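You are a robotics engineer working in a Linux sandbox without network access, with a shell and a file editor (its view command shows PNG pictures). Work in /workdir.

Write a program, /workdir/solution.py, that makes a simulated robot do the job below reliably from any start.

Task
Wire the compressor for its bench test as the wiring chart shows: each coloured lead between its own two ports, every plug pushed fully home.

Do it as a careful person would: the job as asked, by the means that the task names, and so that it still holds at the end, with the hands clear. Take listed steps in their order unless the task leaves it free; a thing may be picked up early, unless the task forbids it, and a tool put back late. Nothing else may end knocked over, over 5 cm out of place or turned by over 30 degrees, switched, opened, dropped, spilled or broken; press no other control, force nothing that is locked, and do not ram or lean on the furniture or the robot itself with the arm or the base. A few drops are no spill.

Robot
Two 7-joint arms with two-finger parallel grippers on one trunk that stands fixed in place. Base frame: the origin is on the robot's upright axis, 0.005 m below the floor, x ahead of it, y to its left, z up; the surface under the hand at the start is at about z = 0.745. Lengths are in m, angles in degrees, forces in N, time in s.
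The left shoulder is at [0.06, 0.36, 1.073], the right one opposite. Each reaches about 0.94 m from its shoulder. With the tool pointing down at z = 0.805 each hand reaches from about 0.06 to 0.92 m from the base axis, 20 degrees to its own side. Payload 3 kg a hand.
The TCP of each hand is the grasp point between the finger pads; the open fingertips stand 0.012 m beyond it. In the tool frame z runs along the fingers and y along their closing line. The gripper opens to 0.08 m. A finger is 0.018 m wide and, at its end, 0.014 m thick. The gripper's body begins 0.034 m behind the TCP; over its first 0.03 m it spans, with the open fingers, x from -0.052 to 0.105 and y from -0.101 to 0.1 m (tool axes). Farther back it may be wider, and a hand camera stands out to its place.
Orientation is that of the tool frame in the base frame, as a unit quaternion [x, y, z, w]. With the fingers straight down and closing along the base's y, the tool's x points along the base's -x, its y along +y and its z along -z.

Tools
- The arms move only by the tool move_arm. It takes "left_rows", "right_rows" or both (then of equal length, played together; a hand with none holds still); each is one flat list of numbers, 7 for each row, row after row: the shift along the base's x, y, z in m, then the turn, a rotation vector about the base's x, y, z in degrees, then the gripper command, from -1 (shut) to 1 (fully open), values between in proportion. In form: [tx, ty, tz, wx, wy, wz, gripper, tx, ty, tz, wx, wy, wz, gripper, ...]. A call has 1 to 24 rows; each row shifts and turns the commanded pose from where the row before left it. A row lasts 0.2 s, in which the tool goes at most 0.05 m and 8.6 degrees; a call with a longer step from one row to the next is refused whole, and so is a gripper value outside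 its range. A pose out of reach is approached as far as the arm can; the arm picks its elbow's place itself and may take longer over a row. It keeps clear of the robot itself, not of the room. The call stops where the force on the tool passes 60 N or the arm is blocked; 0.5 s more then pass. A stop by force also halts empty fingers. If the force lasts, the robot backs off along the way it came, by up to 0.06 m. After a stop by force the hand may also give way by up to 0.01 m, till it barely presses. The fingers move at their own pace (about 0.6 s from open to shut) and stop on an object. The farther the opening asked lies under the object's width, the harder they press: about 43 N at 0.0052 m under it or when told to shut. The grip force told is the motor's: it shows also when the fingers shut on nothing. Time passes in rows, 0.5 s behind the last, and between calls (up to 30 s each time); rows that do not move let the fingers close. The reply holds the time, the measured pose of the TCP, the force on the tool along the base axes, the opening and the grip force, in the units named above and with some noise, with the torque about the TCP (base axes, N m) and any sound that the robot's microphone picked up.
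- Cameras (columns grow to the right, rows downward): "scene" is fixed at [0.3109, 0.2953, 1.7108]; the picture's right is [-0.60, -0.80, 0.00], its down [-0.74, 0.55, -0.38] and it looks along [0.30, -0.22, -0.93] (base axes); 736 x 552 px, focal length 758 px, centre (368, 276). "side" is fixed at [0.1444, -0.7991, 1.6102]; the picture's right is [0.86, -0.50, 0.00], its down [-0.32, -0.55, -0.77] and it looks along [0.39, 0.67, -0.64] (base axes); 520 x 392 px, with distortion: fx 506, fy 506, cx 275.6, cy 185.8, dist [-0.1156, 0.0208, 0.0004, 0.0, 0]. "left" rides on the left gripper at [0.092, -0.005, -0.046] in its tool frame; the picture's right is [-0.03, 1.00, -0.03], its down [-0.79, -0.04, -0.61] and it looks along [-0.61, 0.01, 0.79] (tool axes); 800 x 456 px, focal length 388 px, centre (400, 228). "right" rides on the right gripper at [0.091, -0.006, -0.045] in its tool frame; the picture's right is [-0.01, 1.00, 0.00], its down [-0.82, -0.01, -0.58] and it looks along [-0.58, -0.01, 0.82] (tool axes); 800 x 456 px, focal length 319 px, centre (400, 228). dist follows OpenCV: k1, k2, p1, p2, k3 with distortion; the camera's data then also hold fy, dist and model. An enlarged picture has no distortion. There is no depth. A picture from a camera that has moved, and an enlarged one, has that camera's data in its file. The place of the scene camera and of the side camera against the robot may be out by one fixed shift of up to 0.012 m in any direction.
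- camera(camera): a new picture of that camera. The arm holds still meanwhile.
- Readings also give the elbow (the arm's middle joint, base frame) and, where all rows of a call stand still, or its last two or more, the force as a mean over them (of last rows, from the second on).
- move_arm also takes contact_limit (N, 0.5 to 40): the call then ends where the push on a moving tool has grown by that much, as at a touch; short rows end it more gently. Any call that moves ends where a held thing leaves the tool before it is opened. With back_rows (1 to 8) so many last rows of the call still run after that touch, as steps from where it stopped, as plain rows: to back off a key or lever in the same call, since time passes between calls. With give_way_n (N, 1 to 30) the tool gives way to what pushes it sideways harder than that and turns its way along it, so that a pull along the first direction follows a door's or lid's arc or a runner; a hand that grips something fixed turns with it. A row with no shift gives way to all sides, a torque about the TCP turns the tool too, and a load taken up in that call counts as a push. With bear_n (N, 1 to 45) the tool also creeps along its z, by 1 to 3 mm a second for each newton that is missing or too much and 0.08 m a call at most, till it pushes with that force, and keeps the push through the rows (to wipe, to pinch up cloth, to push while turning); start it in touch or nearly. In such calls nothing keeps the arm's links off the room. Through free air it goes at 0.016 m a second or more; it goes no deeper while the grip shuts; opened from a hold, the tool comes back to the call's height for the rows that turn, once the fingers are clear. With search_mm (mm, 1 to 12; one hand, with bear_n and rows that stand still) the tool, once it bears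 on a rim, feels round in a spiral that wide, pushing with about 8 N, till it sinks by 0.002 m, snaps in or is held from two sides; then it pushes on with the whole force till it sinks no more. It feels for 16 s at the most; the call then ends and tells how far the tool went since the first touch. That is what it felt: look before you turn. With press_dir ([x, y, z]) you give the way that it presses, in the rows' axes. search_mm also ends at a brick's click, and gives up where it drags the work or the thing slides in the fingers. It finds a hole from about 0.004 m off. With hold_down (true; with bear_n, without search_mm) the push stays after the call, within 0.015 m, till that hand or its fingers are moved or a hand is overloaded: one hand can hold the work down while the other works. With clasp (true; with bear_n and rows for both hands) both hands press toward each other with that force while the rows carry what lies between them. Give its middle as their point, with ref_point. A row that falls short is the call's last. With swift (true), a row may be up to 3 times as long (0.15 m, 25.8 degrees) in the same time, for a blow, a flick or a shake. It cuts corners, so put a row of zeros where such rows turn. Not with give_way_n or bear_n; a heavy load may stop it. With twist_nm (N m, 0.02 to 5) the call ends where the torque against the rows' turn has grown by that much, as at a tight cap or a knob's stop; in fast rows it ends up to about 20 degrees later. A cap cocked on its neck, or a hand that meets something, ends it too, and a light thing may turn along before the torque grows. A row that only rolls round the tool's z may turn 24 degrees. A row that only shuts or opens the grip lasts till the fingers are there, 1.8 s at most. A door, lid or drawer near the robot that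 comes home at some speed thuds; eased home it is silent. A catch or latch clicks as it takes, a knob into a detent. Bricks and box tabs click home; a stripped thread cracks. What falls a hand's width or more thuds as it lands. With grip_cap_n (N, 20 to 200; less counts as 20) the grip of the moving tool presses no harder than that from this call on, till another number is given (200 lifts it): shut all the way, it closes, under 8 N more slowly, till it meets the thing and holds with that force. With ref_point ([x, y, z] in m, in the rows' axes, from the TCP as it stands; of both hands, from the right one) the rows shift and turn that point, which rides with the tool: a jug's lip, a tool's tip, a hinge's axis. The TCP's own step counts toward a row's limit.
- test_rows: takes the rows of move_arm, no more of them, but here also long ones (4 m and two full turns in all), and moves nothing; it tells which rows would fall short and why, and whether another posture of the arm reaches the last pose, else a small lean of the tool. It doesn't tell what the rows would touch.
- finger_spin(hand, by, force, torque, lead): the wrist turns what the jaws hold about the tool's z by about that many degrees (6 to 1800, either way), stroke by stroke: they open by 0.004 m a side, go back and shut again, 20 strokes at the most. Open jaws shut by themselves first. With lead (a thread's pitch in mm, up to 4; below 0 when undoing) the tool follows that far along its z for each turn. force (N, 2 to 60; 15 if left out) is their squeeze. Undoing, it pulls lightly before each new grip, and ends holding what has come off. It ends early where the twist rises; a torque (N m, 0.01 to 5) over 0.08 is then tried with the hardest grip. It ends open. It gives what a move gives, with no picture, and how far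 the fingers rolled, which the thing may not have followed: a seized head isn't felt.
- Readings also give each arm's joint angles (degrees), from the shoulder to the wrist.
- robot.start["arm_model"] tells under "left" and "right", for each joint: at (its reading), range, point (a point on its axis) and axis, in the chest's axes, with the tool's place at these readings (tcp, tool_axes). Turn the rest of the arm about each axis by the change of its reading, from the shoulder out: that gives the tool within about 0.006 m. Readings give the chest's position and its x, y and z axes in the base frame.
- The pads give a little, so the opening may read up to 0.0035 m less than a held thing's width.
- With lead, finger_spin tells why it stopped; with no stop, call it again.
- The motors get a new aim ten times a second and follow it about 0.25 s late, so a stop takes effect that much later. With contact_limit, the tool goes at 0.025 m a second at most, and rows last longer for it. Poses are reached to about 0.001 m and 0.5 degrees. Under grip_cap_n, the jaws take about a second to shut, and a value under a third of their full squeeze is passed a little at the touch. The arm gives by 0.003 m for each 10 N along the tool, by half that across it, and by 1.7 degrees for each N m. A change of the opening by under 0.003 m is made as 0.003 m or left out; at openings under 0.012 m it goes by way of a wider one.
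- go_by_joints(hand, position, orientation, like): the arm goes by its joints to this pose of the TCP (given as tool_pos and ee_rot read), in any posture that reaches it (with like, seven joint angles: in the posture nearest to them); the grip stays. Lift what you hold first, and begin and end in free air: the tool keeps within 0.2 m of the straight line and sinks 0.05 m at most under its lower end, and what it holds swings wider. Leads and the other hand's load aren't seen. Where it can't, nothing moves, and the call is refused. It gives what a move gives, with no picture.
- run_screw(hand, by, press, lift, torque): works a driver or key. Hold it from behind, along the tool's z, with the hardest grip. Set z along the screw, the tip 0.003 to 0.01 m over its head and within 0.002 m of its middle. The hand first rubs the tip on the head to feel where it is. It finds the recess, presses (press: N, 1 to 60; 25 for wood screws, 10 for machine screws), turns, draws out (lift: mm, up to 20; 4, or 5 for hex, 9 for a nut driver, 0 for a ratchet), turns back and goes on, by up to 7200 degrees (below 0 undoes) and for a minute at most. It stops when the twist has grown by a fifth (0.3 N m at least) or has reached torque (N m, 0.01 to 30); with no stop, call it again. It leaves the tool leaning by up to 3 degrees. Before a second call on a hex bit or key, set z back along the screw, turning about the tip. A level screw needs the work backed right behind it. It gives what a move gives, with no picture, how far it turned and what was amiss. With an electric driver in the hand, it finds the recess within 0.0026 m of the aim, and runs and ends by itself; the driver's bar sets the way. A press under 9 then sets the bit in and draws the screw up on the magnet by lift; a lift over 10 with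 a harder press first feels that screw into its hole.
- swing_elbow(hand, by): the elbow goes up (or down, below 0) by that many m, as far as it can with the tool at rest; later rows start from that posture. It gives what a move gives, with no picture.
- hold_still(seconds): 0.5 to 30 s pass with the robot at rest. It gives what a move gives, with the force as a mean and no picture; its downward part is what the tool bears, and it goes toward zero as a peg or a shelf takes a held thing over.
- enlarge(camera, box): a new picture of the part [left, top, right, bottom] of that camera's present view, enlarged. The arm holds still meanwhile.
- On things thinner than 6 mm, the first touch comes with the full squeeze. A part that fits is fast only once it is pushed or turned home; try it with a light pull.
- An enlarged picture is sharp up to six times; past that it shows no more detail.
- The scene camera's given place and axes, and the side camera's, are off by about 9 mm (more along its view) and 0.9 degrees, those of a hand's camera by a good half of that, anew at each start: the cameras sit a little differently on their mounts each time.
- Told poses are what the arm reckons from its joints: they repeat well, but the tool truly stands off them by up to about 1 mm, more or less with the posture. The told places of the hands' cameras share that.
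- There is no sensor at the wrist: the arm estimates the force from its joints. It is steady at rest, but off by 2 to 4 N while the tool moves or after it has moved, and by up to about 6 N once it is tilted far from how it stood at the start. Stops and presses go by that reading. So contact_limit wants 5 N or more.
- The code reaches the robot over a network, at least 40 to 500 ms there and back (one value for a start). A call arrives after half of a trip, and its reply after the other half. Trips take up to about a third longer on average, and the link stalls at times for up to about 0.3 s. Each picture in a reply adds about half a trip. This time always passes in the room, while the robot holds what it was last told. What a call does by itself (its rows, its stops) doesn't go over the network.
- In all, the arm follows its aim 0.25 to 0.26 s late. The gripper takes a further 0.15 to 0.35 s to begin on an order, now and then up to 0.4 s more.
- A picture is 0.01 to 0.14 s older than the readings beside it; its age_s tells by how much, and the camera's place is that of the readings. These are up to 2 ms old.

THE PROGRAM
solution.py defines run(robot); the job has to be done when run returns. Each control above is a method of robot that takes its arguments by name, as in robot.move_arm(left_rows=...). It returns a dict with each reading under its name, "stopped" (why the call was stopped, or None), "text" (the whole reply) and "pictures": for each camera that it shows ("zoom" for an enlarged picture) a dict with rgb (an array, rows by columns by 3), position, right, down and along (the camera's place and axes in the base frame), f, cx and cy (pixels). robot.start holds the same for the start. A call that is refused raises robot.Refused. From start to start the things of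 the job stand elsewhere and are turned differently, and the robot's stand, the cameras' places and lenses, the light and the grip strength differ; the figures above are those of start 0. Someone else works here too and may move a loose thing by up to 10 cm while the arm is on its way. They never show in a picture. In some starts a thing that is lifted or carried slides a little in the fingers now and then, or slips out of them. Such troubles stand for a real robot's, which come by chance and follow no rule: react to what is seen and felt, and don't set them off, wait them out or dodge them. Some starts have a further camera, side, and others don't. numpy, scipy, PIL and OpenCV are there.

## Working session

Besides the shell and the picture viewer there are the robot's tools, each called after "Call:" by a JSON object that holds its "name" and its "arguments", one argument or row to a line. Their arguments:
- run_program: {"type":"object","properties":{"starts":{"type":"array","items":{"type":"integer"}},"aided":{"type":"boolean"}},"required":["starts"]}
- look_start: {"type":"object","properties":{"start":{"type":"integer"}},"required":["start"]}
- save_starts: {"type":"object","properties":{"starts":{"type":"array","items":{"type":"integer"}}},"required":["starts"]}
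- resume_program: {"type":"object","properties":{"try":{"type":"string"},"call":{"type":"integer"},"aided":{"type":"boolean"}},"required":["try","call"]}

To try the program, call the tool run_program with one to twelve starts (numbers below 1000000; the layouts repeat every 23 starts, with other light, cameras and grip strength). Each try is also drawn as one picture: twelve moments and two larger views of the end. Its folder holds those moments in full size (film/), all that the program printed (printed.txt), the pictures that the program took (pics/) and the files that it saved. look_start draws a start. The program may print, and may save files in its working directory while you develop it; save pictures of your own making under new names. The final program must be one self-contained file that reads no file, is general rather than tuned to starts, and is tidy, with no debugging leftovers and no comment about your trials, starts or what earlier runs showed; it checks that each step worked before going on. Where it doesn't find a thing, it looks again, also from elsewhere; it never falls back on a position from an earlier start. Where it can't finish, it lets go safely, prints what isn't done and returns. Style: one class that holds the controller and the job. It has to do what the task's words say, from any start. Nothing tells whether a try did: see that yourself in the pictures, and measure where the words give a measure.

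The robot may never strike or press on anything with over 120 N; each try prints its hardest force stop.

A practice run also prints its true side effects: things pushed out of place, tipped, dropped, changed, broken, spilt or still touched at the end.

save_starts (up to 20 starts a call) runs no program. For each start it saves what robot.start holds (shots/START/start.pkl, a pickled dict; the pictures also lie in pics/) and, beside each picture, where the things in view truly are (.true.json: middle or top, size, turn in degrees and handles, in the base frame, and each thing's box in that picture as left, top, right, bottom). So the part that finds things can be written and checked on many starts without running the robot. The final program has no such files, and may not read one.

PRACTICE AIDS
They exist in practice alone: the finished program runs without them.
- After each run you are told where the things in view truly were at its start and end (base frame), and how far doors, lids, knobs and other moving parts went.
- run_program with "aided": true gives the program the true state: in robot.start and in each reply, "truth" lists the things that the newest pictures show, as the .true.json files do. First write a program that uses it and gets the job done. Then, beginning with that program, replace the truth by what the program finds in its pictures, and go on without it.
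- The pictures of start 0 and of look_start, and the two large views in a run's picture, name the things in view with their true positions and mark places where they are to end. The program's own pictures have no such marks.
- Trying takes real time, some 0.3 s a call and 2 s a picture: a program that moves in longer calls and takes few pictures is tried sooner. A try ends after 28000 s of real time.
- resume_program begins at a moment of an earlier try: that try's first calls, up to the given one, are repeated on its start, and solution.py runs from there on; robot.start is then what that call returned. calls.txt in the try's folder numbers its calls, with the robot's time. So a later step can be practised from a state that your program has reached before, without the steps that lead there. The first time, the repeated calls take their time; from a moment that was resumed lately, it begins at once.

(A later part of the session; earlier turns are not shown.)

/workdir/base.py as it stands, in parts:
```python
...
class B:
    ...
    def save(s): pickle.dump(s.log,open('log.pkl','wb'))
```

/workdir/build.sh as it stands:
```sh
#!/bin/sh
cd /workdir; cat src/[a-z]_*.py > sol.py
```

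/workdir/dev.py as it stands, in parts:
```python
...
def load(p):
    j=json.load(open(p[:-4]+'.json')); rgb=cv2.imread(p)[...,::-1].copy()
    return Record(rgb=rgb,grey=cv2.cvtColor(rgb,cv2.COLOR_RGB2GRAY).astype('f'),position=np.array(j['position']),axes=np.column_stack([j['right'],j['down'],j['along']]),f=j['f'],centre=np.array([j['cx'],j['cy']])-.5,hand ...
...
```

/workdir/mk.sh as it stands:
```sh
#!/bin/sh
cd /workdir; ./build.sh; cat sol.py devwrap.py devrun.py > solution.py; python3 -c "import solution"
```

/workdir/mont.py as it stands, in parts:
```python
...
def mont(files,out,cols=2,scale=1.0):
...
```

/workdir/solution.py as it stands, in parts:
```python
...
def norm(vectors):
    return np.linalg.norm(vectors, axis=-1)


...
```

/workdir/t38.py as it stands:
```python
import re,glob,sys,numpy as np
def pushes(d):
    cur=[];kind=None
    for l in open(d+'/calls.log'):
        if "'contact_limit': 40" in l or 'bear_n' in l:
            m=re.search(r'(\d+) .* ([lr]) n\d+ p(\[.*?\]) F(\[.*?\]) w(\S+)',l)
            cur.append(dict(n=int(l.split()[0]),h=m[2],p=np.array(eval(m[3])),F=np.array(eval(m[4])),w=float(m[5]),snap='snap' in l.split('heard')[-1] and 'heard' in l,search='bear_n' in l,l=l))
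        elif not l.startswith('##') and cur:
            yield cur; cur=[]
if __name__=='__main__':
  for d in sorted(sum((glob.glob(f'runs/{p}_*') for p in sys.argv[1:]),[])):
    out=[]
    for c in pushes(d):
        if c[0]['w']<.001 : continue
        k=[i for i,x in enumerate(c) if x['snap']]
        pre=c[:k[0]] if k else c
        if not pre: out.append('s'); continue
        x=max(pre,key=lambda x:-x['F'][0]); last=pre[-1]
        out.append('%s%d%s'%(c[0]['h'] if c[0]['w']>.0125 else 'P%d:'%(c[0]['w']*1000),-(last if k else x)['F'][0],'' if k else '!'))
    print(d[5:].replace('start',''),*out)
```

View /workdir/runs/026_start134/film.png

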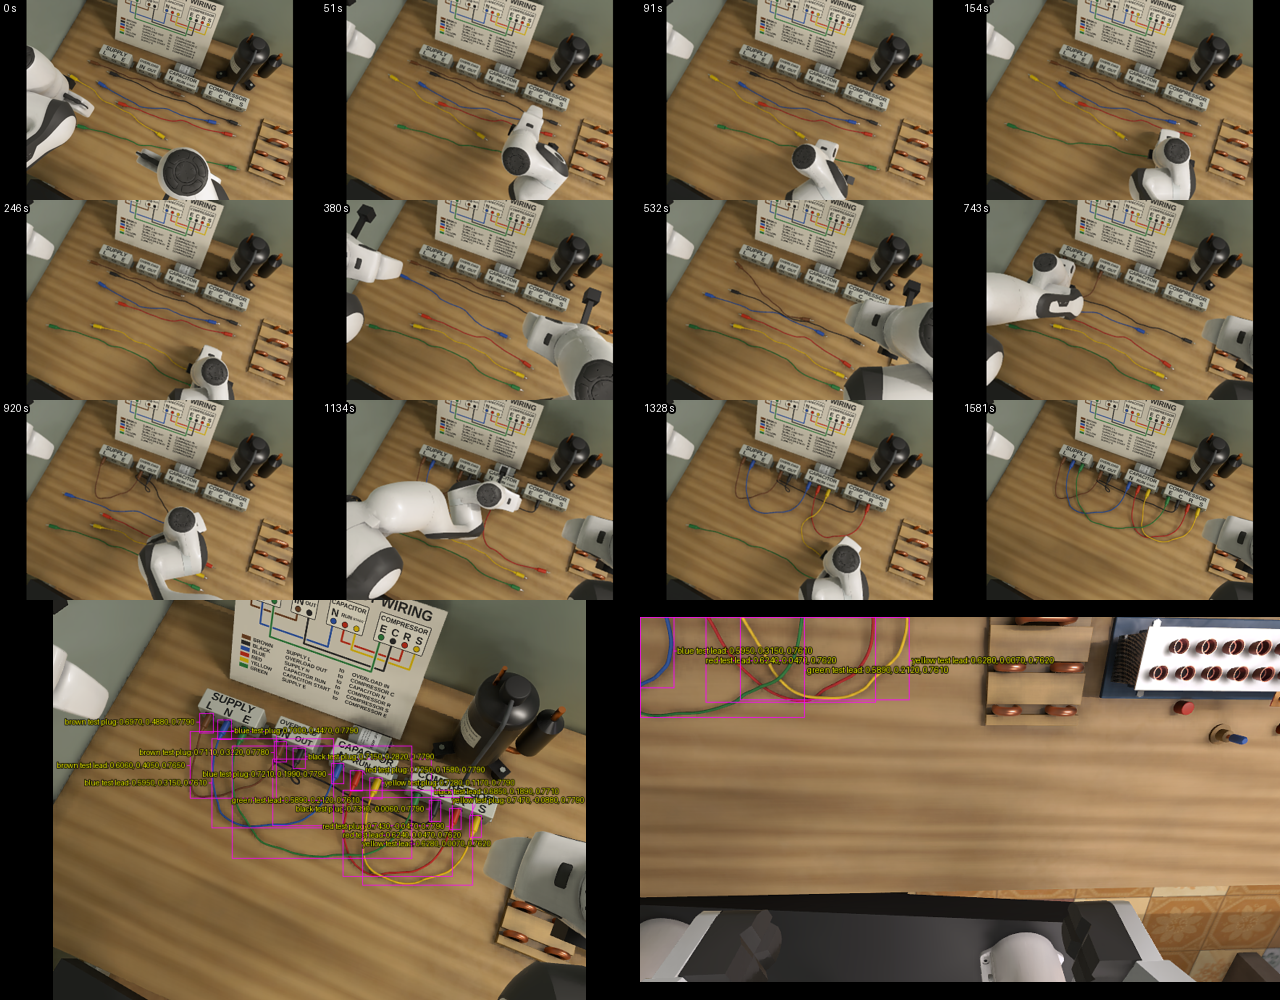

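```bash
cd /workdir && ls runs/026_start127/pics | wc -l; ls runs/026_start127/pics | tail -30; cat mont.py; tail -50 runs/026_start127/calls.txt | tr '\n' ';'
```

```text
376
879_right.json
879_right.png
881_right.json
881_right.png
902_right.json
902_right.png
906_left.json
906_left.png
908_left.json
908_left.png
910_left.json
910_left.png
912_left.json
912_left.png
914_left.json
914_left.png
916_left.json
916_left.png
920_right.json
920_right.png
922_right.json
922_right.png
924_right.json
924_right.png
926_right.json
926_right.png
928_right.json
928_right.png
930_right.json
930_right.png
import sys,cv2,numpy as np
def mont(files,out,cols=2,scale=1.0):
    ims=[cv2.imread(f) if isinstance(f,str) else f for f in files]
    ims=[cv2.resize(i,None,fx=scale,fy=scale,interpolation=cv2.INTER_AREA if scale<1 else cv2.INTER_CUBIC) if scale!=1 else i for i in ims]
    h=max(i.shape[0] for i in ims); w=max(i.shape[1] for i in ims)
    rows=(len(ims)+cols-1)//cols
    M=np.zeros((rows*h,cols*w,3),np.uint8)
    for k,i in enumerate(ims):
        if i.ndim==2: i=np.dstack([i]*3)
        M[k//cols*h:k//cols*h+i.shape[0],k%cols*w:k%cols*w+i.shape[1]]=i
    cv2.imwrite(out,M)
if __name__=='__main__':
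    mont(sys.argv[4:],sys.argv[1],int(sys.argv[2]),float(sys.argv[3]))
821 1400.2 s go_by_joints;822 1401.2 s move_arm;823 1403.0 s move_arm;824 1404.0 s move_arm;825 1406.4 s move_arm;826 1407.5 s move_arm;827 1408.5 s move_arm;828 1409.5 s move_arm;829 1410.4 s move_arm;830 1411.4 s move_arm;831 1412.3 s move_arm;832 1413.3 s move_arm;833 1414.3 s move_arm;834 1415.2 s move_arm;835 1416.2 s move_arm;836 1418.5 s move_arm;837 1420.7 s move_arm;838 1422.4 s move_arm;839 1423.6 s move_arm;840 1423.6 s camera;841 1426.0 s go_by_joints;842 1427.0 s move_arm;843 1429.4 s go_by_joints;844 1429.5 s camera;845 1430.7 s move_arm;846 1430.8 s camera;847 1431.8 s move_arm;848 1431.9 s camera;849 1433.3 s move_arm;850 1433.3 s camera;851 1434.5 s move_arm;852 1434.6 s camera;853 1436.0 s move_arm;854 1436.0 s camera;855 1438.8 s go_by_joints;856 1439.8 s move_arm;857 1441.9 s go_by_joints;858 1441.9 s camera;859 1443.0 s move_arm;860 1443.0 s camera;861 1444.3 s move_arm;862 1444.4 s camera;863 1445.4 s move_arm;864 1445.5 s camera;865 1446.6 s move_arm;866 1446.6 s camera;867 1447.7 s move_arm;868 1447.7 s camera;869 1450.1 s go_by_joints;870 1451.1 s move_arm;
```

```bash
cd /workdir && cat > t41.py <<'E'
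import sys,glob,cv2,numpy as np,os
from mont import mont
ims=[]
for r in sorted(glob.glob(f'runs/{sys.argv[1]}_*')):
    fs=sorted(glob.glob(r+'/pics/*.png'),key=lambda f:int(os.path.basename(f).split('_')[0]))
    L=[f for f in fs if 'left' in f][-4]; R=[f for f in fs if 'right' in f][-4]
    for f in (L,R):
        im=cv2.imread(f)
        im=cv2.rotate(im,cv2.ROTATE_180)
        ims.append((r[-3:],im))
mont([i for _,i in ims[:4]],'v/a.png',2,0.8)
np.save('/tmp/ims.npy',np.array([i for _,i in ims]))
E
python3 t41.py 026
```

```text
(no output)
```

View /workdir/v/a.png

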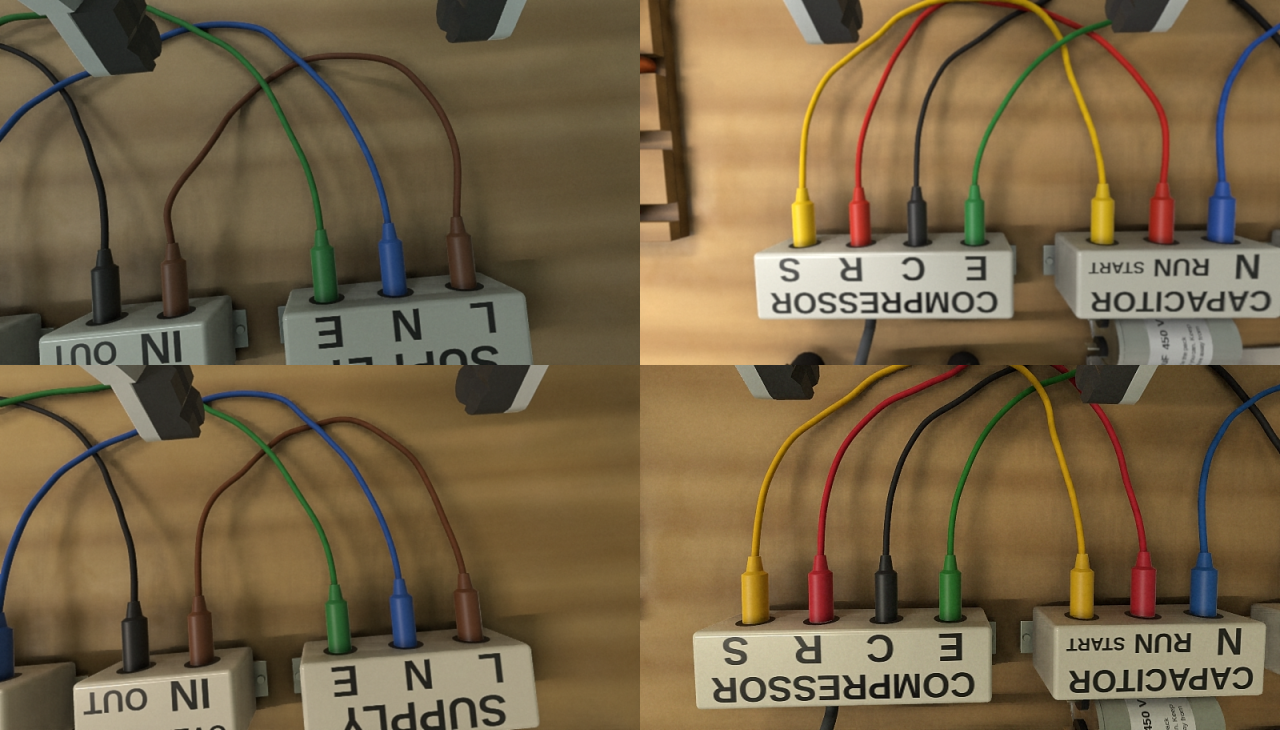

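```bash
cd /workdir && python3 -c "
import numpy as np,cv2
from mont import mont
a=np.load('/tmp/ims.npy')
b=[cv2.rotate(i[200:440],cv2.ROTATE_180) for i in a]
mont(b[4:14],'v/a.png',2,1.0); mont(b[14:],'v/b.png',2,1.0)"
```

```text
(no output)
```

View /workdir/v/a.png

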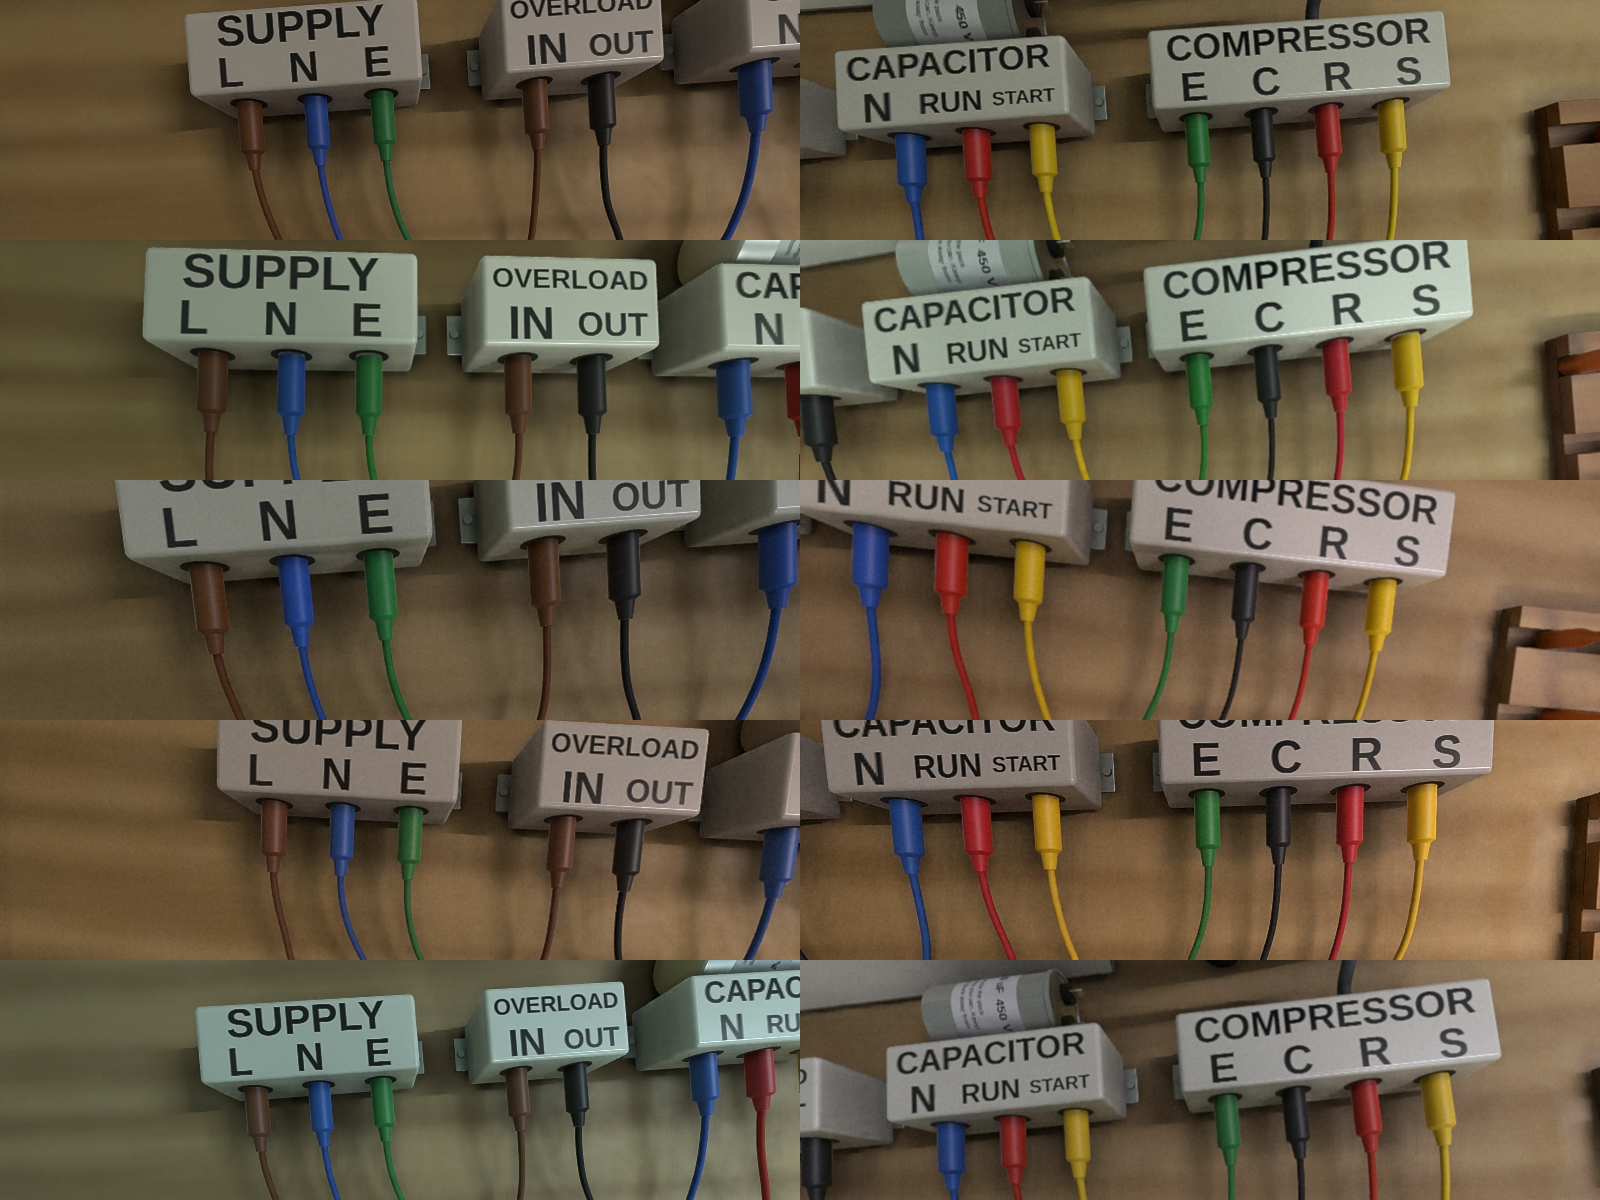

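View /workdir/v/b.png

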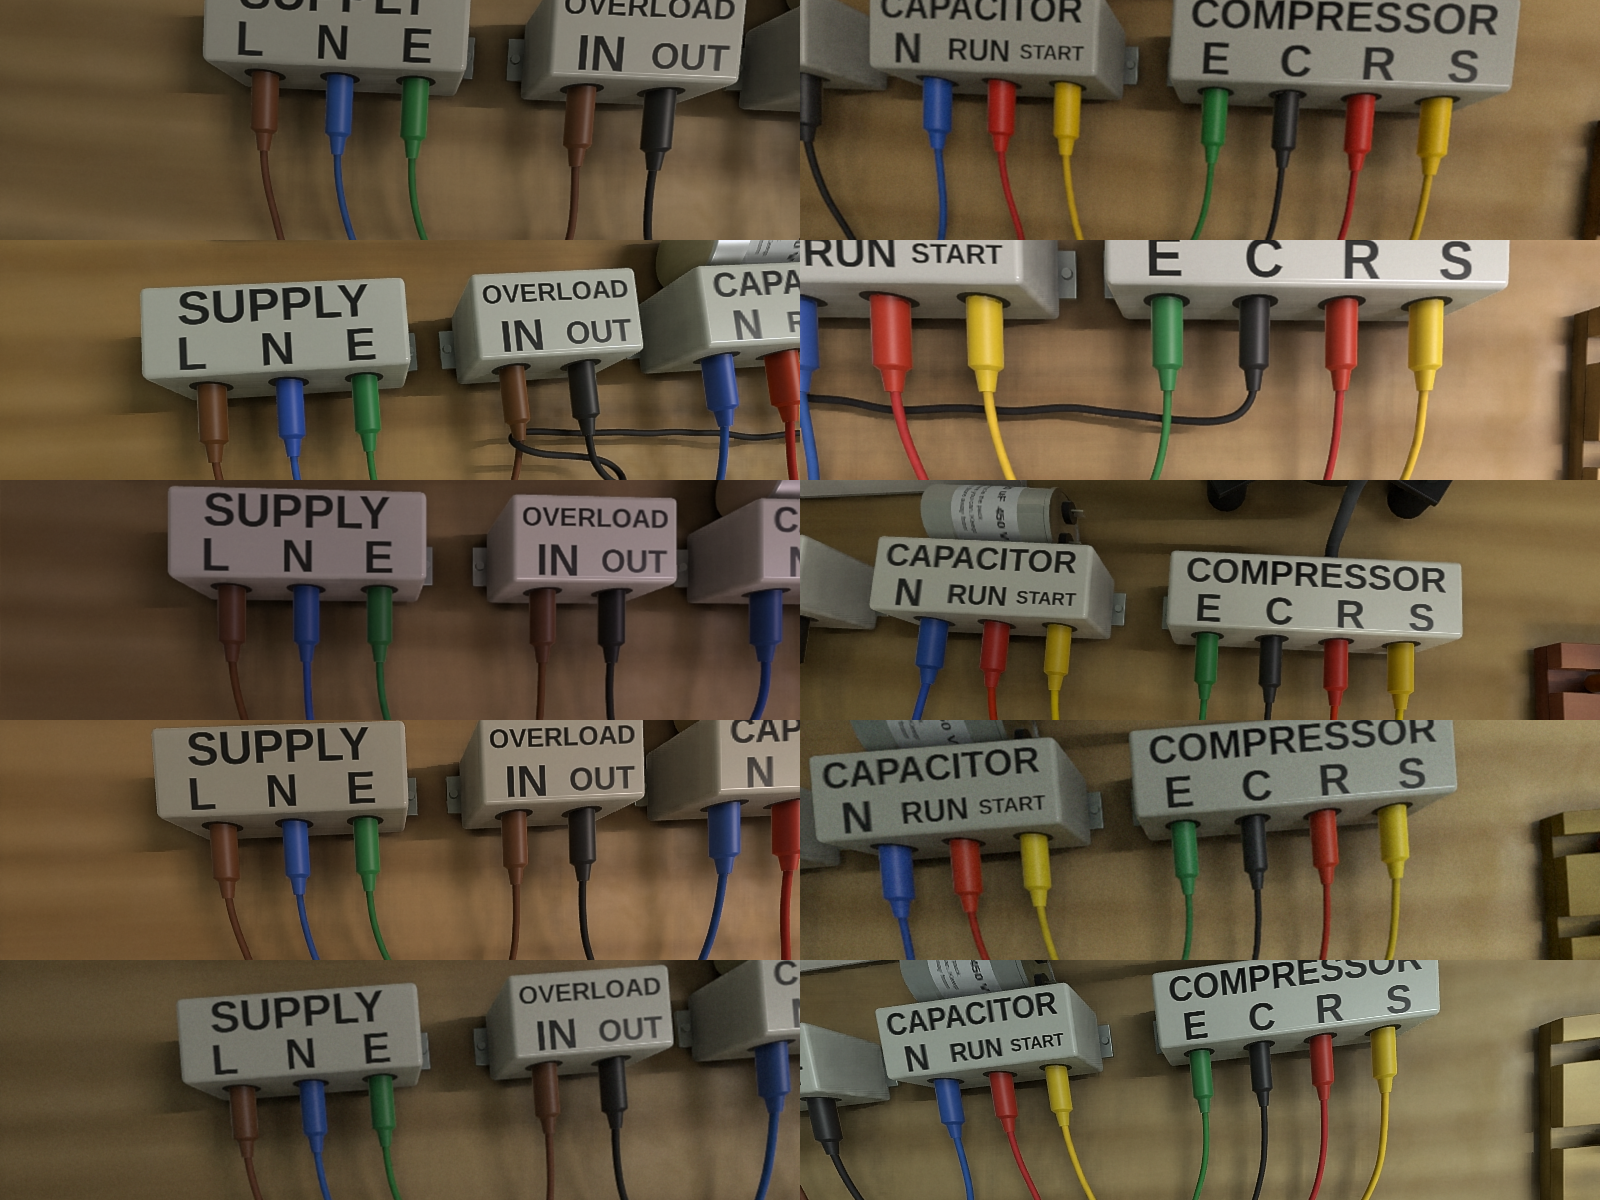

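```bash
cd /workdir && cp solution.py final_026.py && ./mk.sh && tail -60 solution.py
```

```text
        fn = getattr(s.r, name)
        def call(**k):
            try: r = fn(**k)
            except s.Refused as e:
                s.note('REFUSED', name, str(e)[:200]); raise
            s.n += 1
            opts = {a: b for a, b in k.items() if not a.endswith('_rows') and a not in ('position', 'orientation', 'like', 'press_dir', 'hand')}
            txt = ''
            for h in ('left', 'right'):
                if (h + '_rows' in k or k.get('hand') == h) and h + '_tool_pos' in r:
                    txt += ' %s n%d p%s F%s w%.4f q%s el%.2f' % (h[0], len(k.get(h + '_rows', [])) // 7, r[h + '_tool_pos'], r[h + '_ft_force'], r[h + '_gripper_width'], [int(q) for q in r[h + '_joint angles']], r[h + '_elbow'][1])
            extra = {a: b for a, b in r.items() if not a.startswith(('left_', 'right_', 'chest')) and 'joints allow' not in a and b and a not in ('text', 'truth', 'pictures', 'clock')}
            if name == 'test_rows': extra = r['text'][:200]
            print(s.n, r.get('clock'), name, opts or '', txt, extra or '', file=s.f); s.f.flush()
            return r
        return call
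PAL = np.array([(130,70,30),(0,0,0),(40,80,255),(255,0,0),(255,230,0),(0,170,0),(255,255,255),(255,140,80),(185,185,170),(165,165,150),(110,110,130)],'u1')
MAXSTEPS = 55
class Dev(Wiring):
    count = 0
    def find_lead(s, top, colour):
        ends = Wiring.find_lead(s, top, colour); s._ends += ends; return ends
    def next_step(s, top):
        import gzip
        s._ends = []; s.count += 1
        state = {k: v for k, v in vars(s).items() if k not in ('robot', 'reading')}
        pickle.dump((state, top.labels, top.places[0, 0], s.robot.n), gzip.open('state%02d.pkl' % s.count, 'wb'))
        np.save('tints%02d.npy' % s.count, (top.tints * 60).clip(-127, 127).astype('i1')) if not s.gaps else None
        t = time.process_time(); step = Wiring.next_step(s, top) if s.count <= MAXSTEPS else None
        im = np.ascontiguousarray(PAL[top.labels][::-1, ::-1]); hi = top.places[-1, -1]
        px = lambda p: tuple(((hi - p[:2])[::-1] * 1000).round().astype(int).tolist())
        for port in s.gaps: cv2.circle(im, px(s.ports[port] + (.015, 0, 0)), 5, (0, 255, 0) if s.gaps[port] < HOME_GAP else (255, 0, 0), -1)
        for e in s._ends:
            if e.heading is None: cv2.circle(im, px(e.place), 12, (255, 0, 255), 1)
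            else: cv2.line(im, px(spread(e.place, e.heading, .02, 0)), px(spread(e.place, e.heading, .036, 0)), (255, 0, 255), 2)
        txt = '%d none' % s.count
        ways = {e.colour: e.way[::e.side] for e in s._ends}
        cr = {a[:3] + '/' + b[:3]: ''.join('UO'[int(c.on_top)] for c in crossings(top, ways[a], ways[b])) for a, b in itertools.combinations(ways, 2)}
        s.robot.note('cross', s.count, *[k + '=' + v for k, v in cr.items() if v])
        if step:
            act, g, *rest = step
            if act == s.untwist: rest = [Record(port=-1), rest[0]]
            aim = rest[1] if len(rest) == 2 else s.ports[rest[0].port] if rest else np.array([-.15, g.place[1]])
            txt = '%d %s %s %s %s' % (s.count, act.__name__, g.colour, g.hand, 'plug' if g.on_plug else 'cord')
            r = g.opening / 2 + .014
            cv2.polylines(im, [np.array([px(q) for q in spread(g.place, g.heading, np.array([-.01, .01, .01, -.01]), np.array([r, r, -r, -r]))])], True, (0, 255, 255), 2)
            cv2.arrowedLine(im, px(g.place), px(aim), (0, 255, 255), 2, tipLength=.05)
            s.robot.note('STEP', txt, 'at', g.place.round(3), 'hd %.0f turn %d lean %d roll %d behind %.2f' % (g.heading, g.turn, g.lean, g.roll, getattr(g, 'behind', 0)), '->', rest[0].port if rest else '', np.round(aim[:2], 3), 'cpu %.1f' % (time.process_time() - t))
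        cv2.putText(im, txt, (200, 30), 0, 1.1, (255, 255, 255), 2)
        cv2.imwrite('map%02d.png' % s.count, im[..., ::-1])
        return step
    def pick(s, g, *a):
        p, h = g.place.copy(), g.heading
        try: return Wiring.pick(s, g, *a)
        finally: s.robot.note('refit', ((g.place - p) * 1000).round(1), round(g.heading - h, 1), 'miss', ((s.pose(g.hand) - grasp_pose(g))[:3] * 1000).round(1), 'w', s.reading[g.hand + '_gripper_width'])
def run(robot):
    w = Dev(Logged(robot))
    try: w.do_job()
    finally:
        w.robot.note('END home', sum(map(w.is_home, range(12))), 'steps', w.count, 'fails', len(w.failures), 'origin', w.origin, round(w.yaw, 1), 'port z', None if w.ports is None else w.ports[:, 2].mean().round(4))
```

Call:
{"name": "run_program", "arguments": {
  "starts": [127,137,138,139,140,141,142,143]
}}

```text
start 127: the program ran to its end; ended at 1414 s after 821 calls; force stops 0; side effects: none; picture: runs/027_start127/film.png
truly, at the start (base frame, m): brown test lead middle [0.759, 0.183, 0.739]; brown test plug middle [0.744, 0.373, 0.743], turned 2.0 degrees; brown test plug middle [0.774, -0.008, 0.743], turned 4.0 degrees; black test lead middle [0.709, 0.128, 0.739]; black test plug middle [0.68, 0.392, 0.743], turned 15.0 degrees; black test plug middle [0.738, -0.137, 0.743], turned 24.0 degrees; blue test lead middle [0.658, 0.035, 0.739]; blue test plug middle [0.634, 0.275, 0.743], turned 12.0 degrees; blue test plug middle [0.681, -0.205, 0.743], turned 21.0 degrees; red test lead middle [0.625, -0.051, 0.739]; red test plug middle [0.616, 0.17, 0.743], turned 1.0 degrees; red test plug middle [0.633, -0.272, 0.743], turned 5.0 degrees; yellow test lead middle [0.562, 0.169, 0.74]; yellow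 test plug middle [0.497, 0.377, 0.743], turned -175.0 degrees; yellow test plug middle [0.695, 0.007, 0.743], turned -17.0 degrees; green test lead middle [0.577, 0.166, 0.739]
truly, at the end (base frame, m): brown test lead middle [0.682, 0.249, 0.751]; brown test plug middle [0.776, 0.336, 0.767], turned -86.0 degrees; brown test plug middle [0.783, 0.171, 0.766], turned 112.0 degrees; black test lead middle [0.669, -0.018, 0.747]; black test plug middle [0.786, 0.13, 0.766], turned -73.0 degrees; black test plug middle [0.799, -0.159, 0.766], turned -127.0 degrees; blue test lead middle [0.669, 0.164, 0.75]; blue test plug middle [0.778, 0.295, 0.767], turned -80.0 degrees; blue test plug middle [0.789, 0.046, 0.766], turned -116.0 degrees; red test lead middle [0.686, -0.101, 0.75]; red test plug middle [0.79, 0.006, 0.766], turned 66.0 degrees; red test plug middle [0.8, -0.199, 0.766], turned 129.0 degrees; yellow test lead middle [0.688, -0.138, 0.752]; yellow test plug middle [0.793, -0.035, 0.766], turned -71.0 degrees; yellow test plug middle [0.802, -0.239, 0.767], turned -88.0 degrees; green test lead middle [0.659, 0.064, 0.749]
All leads are wired as the chart shows.

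start 137: the program ran to its end; ended at 1431 s after 771 calls; force stops 0; side effects: none; picture: runs/027_start137/film.png
truly, at the start (base frame, m): brown test lead middle [0.744, 0.316, 0.745]; brown test plug middle [0.743, 0.505, 0.748], turned -7.0 degrees; brown test plug middle [0.745, 0.127, 0.748], turned -5.0 degrees; black test lead middle [0.711, 0.098, 0.745]; black test plug middle [0.674, 0.359, 0.748], turned 12.0 degrees; black test plug middle [0.748, -0.164, 0.748], turned 18.0 degrees; blue test lead middle [0.663, 0.214, 0.745]; blue test plug middle [0.662, 0.454, 0.748], turned 7.0 degrees; blue test plug middle [0.669, -0.024, 0.748], turned 173.0 degrees; red test lead middle [0.662, -0.002, 0.747]; red test plug middle [0.576, 0.192, 0.749], turned 36.0 degrees; red test plug middle [0.689, -0.218, 0.748], turned -176.0 degrees; yellow test lead middle [0.541, 0.277, 0.745]; yellow test plug middle [0.491, 0.491, 0.748], turned 11.0 degrees; yellow test plug middle [0.591, 0.064, 0.748], turned 8.0 degrees; green test lead middle [0.602, 0.183, 0.744]
truly, at the end (base frame, m): brown test lead middle [0.67, 0.311, 0.756]; brown test plug middle [0.759, 0.4, 0.77], turned -83.0 degrees; brown test plug middle [0.772, 0.237, 0.77], turned 116.0 degrees; black test lead middle [0.667, 0.045, 0.752]; black test plug middle [0.775, 0.2, 0.77], turned -46.0 degrees; black test plug middle [0.8, -0.092, 0.77], turned -93.0 degrees; blue test lead middle [0.66, 0.229, 0.755]; blue test plug middle [0.762, 0.363, 0.77], turned 24.0 degrees; blue test plug middle [0.784, 0.111, 0.77], turned -87.0 degrees; red test lead middle [0.687, -0.034, 0.755]; red test plug middle [0.787, 0.074, 0.77], turned -29.0 degrees; red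 test plug middle [0.803, -0.129, 0.77], turned -109.0 degrees; yellow test lead middle [0.69, -0.07, 0.756]; yellow test plug middle [0.791, 0.037, 0.77], turned -59.0 degrees; yellow test plug middle [0.806, -0.166, 0.77], turned -155.0 degrees; green test lead middle [0.655, 0.127, 0.753]
All leads are wired as the chart shows.

start 138: the program ran to its end; ended at 1812 s after 976 calls; force stops 0; side effects: none; picture: runs/027_start138/film.png
truly, at the start (base frame, m): brown test lead middle [0.67, 0.202, 0.747]; brown test plug middle [0.679, 0.394, 0.752], turned -6.0 degrees; brown test plug middle [0.661, 0.01, 0.752], turned -4.0 degrees; black test lead middle [0.689, 0.017, 0.747]; black test plug middle [0.729, 0.281, 0.752], turned 9.0 degrees; black test plug middle [0.649, -0.247, 0.752], turned 20.0 degrees; blue test lead middle [0.612, 0.148, 0.747]; blue test plug middle [0.624, 0.39, 0.752], turned 22.0 degrees; blue test plug middle [0.6, -0.094, 0.752], turned 17.0 degrees; red test lead middle [0.586, 0.003, 0.747]; red test plug middle [0.575, 0.225, 0.752], turned 13.0 degrees; red test plug middle [0.597, -0.219, 0.752], turned 16.0 degrees; yellow test lead middle [0.567, 0.177, 0.747]; yellow test plug middle [0.589, 0.398, 0.752], turned 1.0 degrees; yellow test plug middle [0.546, -0.045, 0.752], turned 6.0 degrees; green test lead middle [0.501, 0.122, 0.747]
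truly, at the end (base frame, m): brown test lead middle [0.646, 0.247, 0.761]; brown test plug middle [0.749, 0.325, 0.776], turned 86.0 degrees; brown test plug middle [0.739, 0.159, 0.776], turned 86.0 degrees; black test lead middle [0.603, -0.015, 0.756]; black test plug middle [0.735, 0.117, 0.776], turned -61.0 degrees; black test plug middle [0.719, -0.17, 0.776], turned -110.0 degrees; blue test lead middle [0.622, 0.168, 0.759]; blue test plug middle [0.746, 0.283, 0.776], turned 4.0 degrees; blue test plug middle [0.729, 0.036, 0.776], turned -97.0 degrees; red test lead middle [0.611, -0.1, 0.759]; red test plug middle [0.727, -0.006, 0.776], turned 21.0 degrees; red test plug middle [0.716, -0.212, 0.776], turned -116.0 degrees; yellow test lead middle [0.609, -0.142, 0.76]; yellow test plug middle [0.725, -0.048, 0.776], turned -81.0 degrees; yellow test plug middle [0.714, -0.254, 0.776], turned -94.0 degrees; green test lead middle [0.6, 0.066, 0.759]
All leads are wired as the chart shows.

start 139: the program ran to its end; ended at 1420 s after 831 calls; force stops 0; side effects: none; picture: runs/027_start139/film.png
truly, at the start (base frame, m): brown test lead middle [0.71, 0.206, 0.737]; brown test plug middle [0.687, 0.394, 0.741], turned 0.0 degrees; brown test plug middle [0.733, 0.017, 0.741], turned 3.0 degrees; black test lead middle [0.686, 0.032, 0.737]; black test plug middle [0.671, 0.295, 0.741], turned 4.0 degrees; black test plug middle [0.706, -0.231, 0.741], turned 6.0 degrees; blue test lead middle [0.671, 0.104, 0.738]; blue test plug middle [0.608, 0.334, 0.741], turned 16.0 degrees; blue test plug middle [0.716, -0.129, 0.741], turned -150.0 degrees; red test lead middle [0.715, -0.058, 0.737]; red test plug middle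 [0.69, 0.161, 0.741], turned 23.0 degrees; red test plug middle [0.742, -0.276, 0.741], turned 56.0 degrees; yellow test lead middle [0.584, 0.196, 0.738]; yellow test plug middle [0.571, 0.415, 0.741], turned -180.0 degrees; yellow test plug middle [0.594, -0.024, 0.741], turned -40.0 degrees; green test lead middle [0.587, 0.059, 0.736]
truly, at the end (base frame, m): brown test lead middle [0.66, 0.295, 0.748]; brown test plug middle [0.75, 0.385, 0.763], turned -81.0 degrees; brown test plug middle [0.764, 0.221, 0.763], turned 160.0 degrees; black test lead middle [0.657, 0.028, 0.745]; black test plug middle [0.767, 0.182, 0.763], turned 22.0 degrees; black test plug middle [0.792, -0.108, 0.763], turned -95.0 degrees; blue test lead middle [0.651, 0.209, 0.747]; blue test plug middle [0.753, 0.346, 0.763], turned -68.0 degrees; blue test plug middle [0.775, 0.096, 0.763], turned 120.0 degrees; red test lead middle [0.678, -0.052, 0.747]; red test plug middle [0.779, 0.057, 0.763], turned -43.0 degrees; red test plug middle [0.795, -0.146, 0.763], turned -88.0 degrees; yellow test lead middle [0.682, -0.089, 0.749]; yellow test plug middle [0.782, 0.019, 0.763], turned 66.0 degrees; yellow test plug middle [0.799, -0.185, 0.763], turned 167.0 degrees; green test lead middle [0.645, 0.11, 0.746]
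All leads are wired as the chart shows.

start 140: the program ran to its end; ended at 1462 s after 871 calls; force stops 0; side effects: none; picture: runs/027_start140/film.png
truly, at the start (base frame, m): brown test lead middle [0.774, 0.25, 0.735]; brown test plug middle [0.823, 0.433, 0.739], turned -22.0 degrees; brown test plug middle [0.725, 0.068, 0.739], turned -20.0 degrees; black test lead middle [0.707, 0.119, 0.735]; black test plug middle [0.72, 0.383, 0.739], turned 2.0 degrees; black test plug middle [0.693, -0.145, 0.739], turned 10.0 degrees; blue test lead middle [0.654, 0.114, 0.735]; blue test plug middle [0.664, 0.353, 0.739], turned 4.0 degrees; blue test plug middle [0.644, -0.125, 0.739], turned 5.0 degrees; red test lead middle [0.571, 0.067, 0.736]; red test plug middle [0.548, 0.285, 0.739], turned -163.0 degrees; red test plug middle [0.601, -0.15, 0.739], turned 7.0 degrees; yellow test lead middle [0.618, 0.176, 0.735]; yellow test plug middle [0.624, 0.395, 0.739], turned -1.0 degrees; yellow test plug middle [0.611, -0.043, 0.739], turned -1.0 degrees; green test lead middle [0.548, 0.058, 0.735]
truly, at the end (base frame, m): brown test lead middle [0.706, 0.254, 0.746]; brown test plug middle [0.806, 0.33, 0.761], turned -92.0 degrees; brown test plug middle [0.798, 0.167, 0.761], turned -114.0 degrees; black test lead middle [0.669, -0.009, 0.742]; black test plug middle [0.797, 0.13, 0.76], turned -62.0 degrees; black test plug middle [0.783, -0.163, 0.76], turned 114.0 degrees; blue test lead middle [0.686, 0.171, 0.745]; blue test plug middle [0.804, 0.293, 0.761], turned 83.0 degrees; blue test plug middle [0.794, 0.04, 0.76], turned 147.0 degrees; red test lead middle [0.678, -0.089, 0.748]; red test plug middle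 [0.792, 0.003, 0.761], turned -44.0 degrees; red test plug middle [0.781, -0.2, 0.76], turned 108.0 degrees; yellow test lead middle [0.677, -0.13, 0.748]; yellow test plug middle [0.791, -0.034, 0.76], turned 99.0 degrees; yellow test plug middle [0.779, -0.237, 0.76], turned 61.0 degrees; green test lead middle [0.668, 0.073, 0.745]
All leads are wired as the chart shows.

start 141: the program ran to its end; ended at 1671 s after 834 calls; force stops 0; side effects: none; picture: runs/027_start141/film.png
truly, at the start (base frame, m): brown test lead middle [0.71, 0.227, 0.748]; brown test plug middle [0.761, 0.41, 0.748], turned 164.0 degrees; brown test plug middle [0.681, 0.04, 0.748], turned -4.0 degrees; black test lead middle [0.691, 0.062, 0.744]; black test plug middle [0.666, 0.326, 0.748], turned 4.0 degrees; black test plug middle [0.72, -0.201, 0.748], turned 14.0 degrees; blue test lead middle [0.718, 0.249, 0.744]; blue test plug middle [0.73, 0.488, 0.748], turned -7.0 degrees; blue test plug middle [0.715, 0.011, 0.748], turned 2.0 degrees; red test lead middle [0.601, 0.037, 0.744]; red test plug middle [0.622, 0.255, 0.748], turned 13.0 degrees; red test plug middle [0.585, -0.182, 0.748], turned -7.0 degrees; yellow test lead middle [0.575, 0.329, 0.745]; yellow test plug middle [0.574, 0.549, 0.748], turned 179.0 degrees; yellow test plug middle [0.579, 0.109, 0.749], turned -76.0 degrees; green test lead middle [0.587, 0.161, 0.745]
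truly, at the end (base frame, m): brown test lead middle [0.676, 0.311, 0.761]; brown test plug middle [0.775, 0.39, 0.771], turned 88.0 degrees; brown test plug middle [0.77, 0.226, 0.771], turned 88.0 degrees; black test lead middle [0.64, 0.047, 0.753]; black test plug middle [0.768, 0.187, 0.771], turned -55.0 degrees; black test plug middle [0.758, -0.104, 0.771], turned -104.0 degrees; blue test lead middle [0.656, 0.232, 0.753]; blue test plug middle [0.774, 0.351, 0.771], turned 81.0 degrees; blue test plug middle [0.765, 0.1, 0.771], turned -107.0 degrees; red test lead middle [0.651, -0.034, 0.755]; red test plug middle [0.764, 0.062, 0.771], turned 29.0 degrees; red test plug middle [0.756, -0.143, 0.771], turned 99.0 degrees; yellow test lead middle [0.65, -0.072, 0.757]; yellow test plug middle [0.762, 0.023, 0.771], turned -44.0 degrees; yellow test plug middle [0.755, -0.181, 0.771], turned -60.0 degrees; green test lead middle [0.638, 0.13, 0.754]
All leads are wired as the chart shows.

start 142: the program ran to its end; ended at 1678 s after 923 calls; force stops 0; side effects: none; picture: runs/027_start142/film.png
truly, at the start (base frame, m): brown test lead middle [0.736, 0.141, 0.745]; brown test plug middle [0.7, 0.326, 0.749], turned 4.0 degrees; brown test plug middle [0.771, -0.045, 0.749], turned 6.0 degrees; black test lead middle [0.717, 0.022, 0.747]; black test plug middle [0.648, 0.275, 0.749], turned 21.0 degrees; black test plug middle [0.796, -0.229, 0.749], turned -157.0 degrees; blue test lead middle [0.686, 0.117, 0.746]; blue test plug middle [0.663, 0.35, 0.749], turned 22.0 degrees; blue test plug middle [0.669, -0.12, 0.749], turned 0.0 degrees; red test lead middle [0.647, -0.012, 0.745]; red test plug middle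 [0.611, 0.205, 0.749], turned 9.0 degrees; red test plug middle [0.686, -0.227, 0.749], turned -163.0 degrees; yellow test lead middle [0.529, 0.12, 0.745]; yellow test plug middle [0.465, 0.329, 0.749], turned 18.0 degrees; yellow test plug middle [0.594, -0.09, 0.749], turned 19.0 degrees; green test lead middle [0.577, 0.155, 0.745]
truly, at the end (base frame, m): brown test lead middle [0.668, 0.268, 0.756]; brown test plug middle [0.758, 0.355, 0.771], turned -82.0 degrees; brown test plug middle [0.769, 0.192, 0.771], turned 103.0 degrees; black test lead middle [0.677, 0.032, 0.753]; black test plug middle [0.771, 0.155, 0.771], turned 62.0 degrees; black test plug middle [0.791, -0.137, 0.771], turned -98.0 degrees; blue test lead middle [0.668, 0.159, 0.757]; blue test plug middle [0.76, 0.318, 0.771], turned 94.0 degrees; blue test plug middle [0.779, 0.066, 0.771], turned 95.0 degrees; red test lead middle [0.68, -0.078, 0.755]; red test plug middle [0.782, 0.029, 0.771], turned 86.0 degrees; red test plug middle [0.793, -0.174, 0.771], turned -98.0 degrees; yellow test lead middle [0.682, -0.113, 0.757]; yellow test plug middle [0.784, -0.008, 0.771], turned 89.0 degrees; yellow test plug middle [0.796, -0.211, 0.771], turned 119.0 degrees; green test lead middle [0.65, 0.083, 0.754]
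All leads are wired as the chart shows.

start 143: the program ran to its end; ended at 1567 s after 915 calls; force stops 0; side effects: none; picture: runs/027_start143/film.png
truly, at the start (base frame, m): brown test lead middle [0.721, 0.206, 0.746]; brown test plug middle [0.695, 0.393, 0.749], turned -170.0 degrees; brown test plug middle [0.73, 0.018, 0.749], turned 178.0 degrees; black test lead middle [0.714, 0.07, 0.746]; black test plug middle [0.758, 0.328, 0.748], turned 176.0 degrees; black test plug middle [0.68, -0.192, 0.748], turned 179.0 degrees; blue test lead middle [0.711, 0.175, 0.745]; blue test plug middle [0.752, 0.409, 0.749], turned -12.0 degrees; blue test plug middle [0.714, -0.062, 0.749], turned -36.0 degrees; red test lead middle [0.61, -0.048, 0.744]; red test plug middle [0.606, 0.171, 0.748], turned 2.0 degrees; red test plug middle [0.614, -0.268, 0.748], turned 4.0 degrees; yellow test lead middle [0.551, 0.225, 0.744]; yellow test plug middle [0.54, 0.444, 0.748], turned 4.0 degrees; yellow test plug middle [0.563, 0.006, 0.748], turned 5.0 degrees; green test lead middle [0.53, 0.045, 0.744]
truly, at the end (base frame, m): brown test lead middle [0.669, 0.237, 0.759]; brown test plug middle [0.763, 0.322, 0.77], turned 91.0 degrees; brown test plug middle [0.766, 0.159, 0.77], turned 90.0 degrees; black test lead middle [0.648, -0.028, 0.755]; black test plug middle [0.766, 0.121, 0.77], turned -138.0 degrees; black test plug middle [0.77, -0.171, 0.77], turned 87.0 degrees; blue test lead middle [0.657, 0.154, 0.757]; blue test plug middle [0.764, 0.285, 0.77], turned 94.0 degrees; blue test plug middle [0.769, 0.032, 0.77], turned 90.0 degrees; red test lead middle [0.662, -0.106, 0.756]; red test plug middle [0.769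, -0.005, 0.77], turned 39.0 degrees; red test plug middle [0.771, -0.209, 0.77], turned -96.0 degrees; yellow test lead middle [0.662, -0.142, 0.758]; yellow test plug middle [0.77, -0.042, 0.77], turned -79.0 degrees; yellow test plug middle [0.771, -0.246, 0.77], turned 26.0 degrees; green test lead middle [0.64, 0.057, 0.755]
All leads are wired as the chart shows.
```

```bash
cd /workdir && cp final_026.py solution.py && cmp solution.py runs/026_start126/solution.py && echo restored; python3 t38.py 027; cat > t42.py <<'E'
import re,glob,numpy as np
for r in sorted(glob.glob('runs/027_*')+glob.glob('runs/025_*')):
    rows=[]
    for l in open(r+'/calls.log'):
        for m in re.finditer(r'F\[([^\]]*)\]',l):
            f=np.array(eval('['+m.group(1)+']')); o=re.search(r'move_arm (\{[^}]*\})',l)
            rows.append((round(float(np.linalg.norm(f))),l.split()[0],o.group(1) if o else ''))
    print(r[5:],sorted(rows,reverse=True)[:3])
E
python3 t42.py
```

```text
restored
027_127 l30 l17 l24 r15 r12 l14 l42 r34 l17 r13 l15 r23
027_137 P11:6 P11:8 P11:4 P11:2 P11:7 P11:8 P11:8 P11:5 P11:10 P11:3 P11:7 s
027_138 l18 r22 l20 l21 l30 r19 l20 r22 l19 r18 l18 r27
027_139 P12:17 P11:18 P12:17 P12:14 P12:16 P12:15 P12:21 P12:16 P12:17 P12:14 P12:18 P12:15
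027_140 P11:8 P11:9 P11:12 P11:7 P11:18 P11:3 P11:15 P11:15 P11:9 P11:12 P11:12 P11:17
027_141 P11:10 P11:19 P11:15 P11:19 P11:13 P12:20 P11:20 P11:19 P11:23 P11:18 P11:34 P11:18
027_142 P11:19 P11:11 P11:16 P11:14 P11:21 P11:19 P11:19 P11:20 P11:17 P11:24 P11:11 P11:22
027_143 P11:19 P11:31 P11:32 P11:17 P11:31 P11:20 P11:22 P11:26 P11:41 P11:36 P11:37 P11:19
025_start100 [(27, '641', "{'contact_limit': 40}"), (26, '731', "{'contact_limit': 40}"), (25, '801', "{'contact_limit': 40}")]
025_start110 [(28, '732', "{'contact_limit': 40}"), (28, '459', "{'contact_limit': 40}"), (25, '664', "{'contact_limit': 40}")]
025_start12 [(39, '766', "{'contact_limit': 40}"), (39, '655', "{'contact_limit': 40}"), (37, '578', "{'contact_limit': 40}")]
025_start124 [(26, '704', "{'contact_limit': 40}"), (26, '604', "{'contact_limit': 40}"), (25, '670', "{'contact_limit': 40}")]
025_start125 [(31, '696', "{'contact_limit': 40}"), (29, '924', "{'contact_limit': 40}"), (26, '980', "{'contact_limit': 40}")]
025_start31 [(36, '886', "{'contact_limit': 40}"), (33, '888', "{'contact_limit': 40}"), (33, '885', "{'contact_limit': 40}")]
025_start70 [(40, '856', "{'contact_limit': 40}"), (38, '445', "{'contact_limit': 40}"), (36, '743', "{'contact_limit': 40}")]
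025_start75 [(41, '521', "{'contact_limit': 40}"), (37, '735', "{'contact_limit': 40}"), (37, '519', "{'contact_limit': 40}")]
025_start94 [(48, '825', "{'contact_limit': 40}"), (47, '669', "{'contact_limit': 40}"), (46, '668', "{'contact_limit': 40}")]
025_start96 [(27, '664', "{'contact_limit': 40}"), (27, '491', "{'contact_limit': 40}"), (26, '594', "{'contact_limit': 40}")]
027_start127 [(42, '595', "{'contact_limit': 40}"), (36, '637', "{'contact_limit': 40}"), (35, '636', "{'contact_limit': 40}")]
027_start137 [(27, '667', "{'contact_limit': 40}"), (26, '459', "{'contact_limit': 40}"), (25, '701', "{'contact_limit': 40}")]
027_start138 [(31, '674', "{'contact_limit': 40}"), (28, '939', "{'contact_limit': 40}"), (27, '940', "{'contact_limit': 40}")]
027_start139 [(27, '758', "{'contact_limit': 40}"), (26, '620', "{'contact_limit': 40}"), (23, '584', "{'contact_limit': 40}")]
027_start140 [(29, '542', "{'contact_limit': 40}"), (27, '730', "{'contact_limit': 40}"), (26, '450', "{'contact_limit': 40}")]
027_start141 [(39, '687', "{'contact_limit': 40}"), (36, '758', "{'contact_limit': 40}"), (31, '685', "{'contact_limit': 40}")]
027_start142 [(27, '885', "{'contact_limit': 40}"), (27, '745', "{'contact_limit': 40}"), (26, '554', "{'contact_limit': 40}")]
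027_start143 [(43, '762', "{'contact_limit': 40}"), (41, '764', "{'contact_limit': 40}"), (38, '842', "{'contact_limit': 40}")]
```

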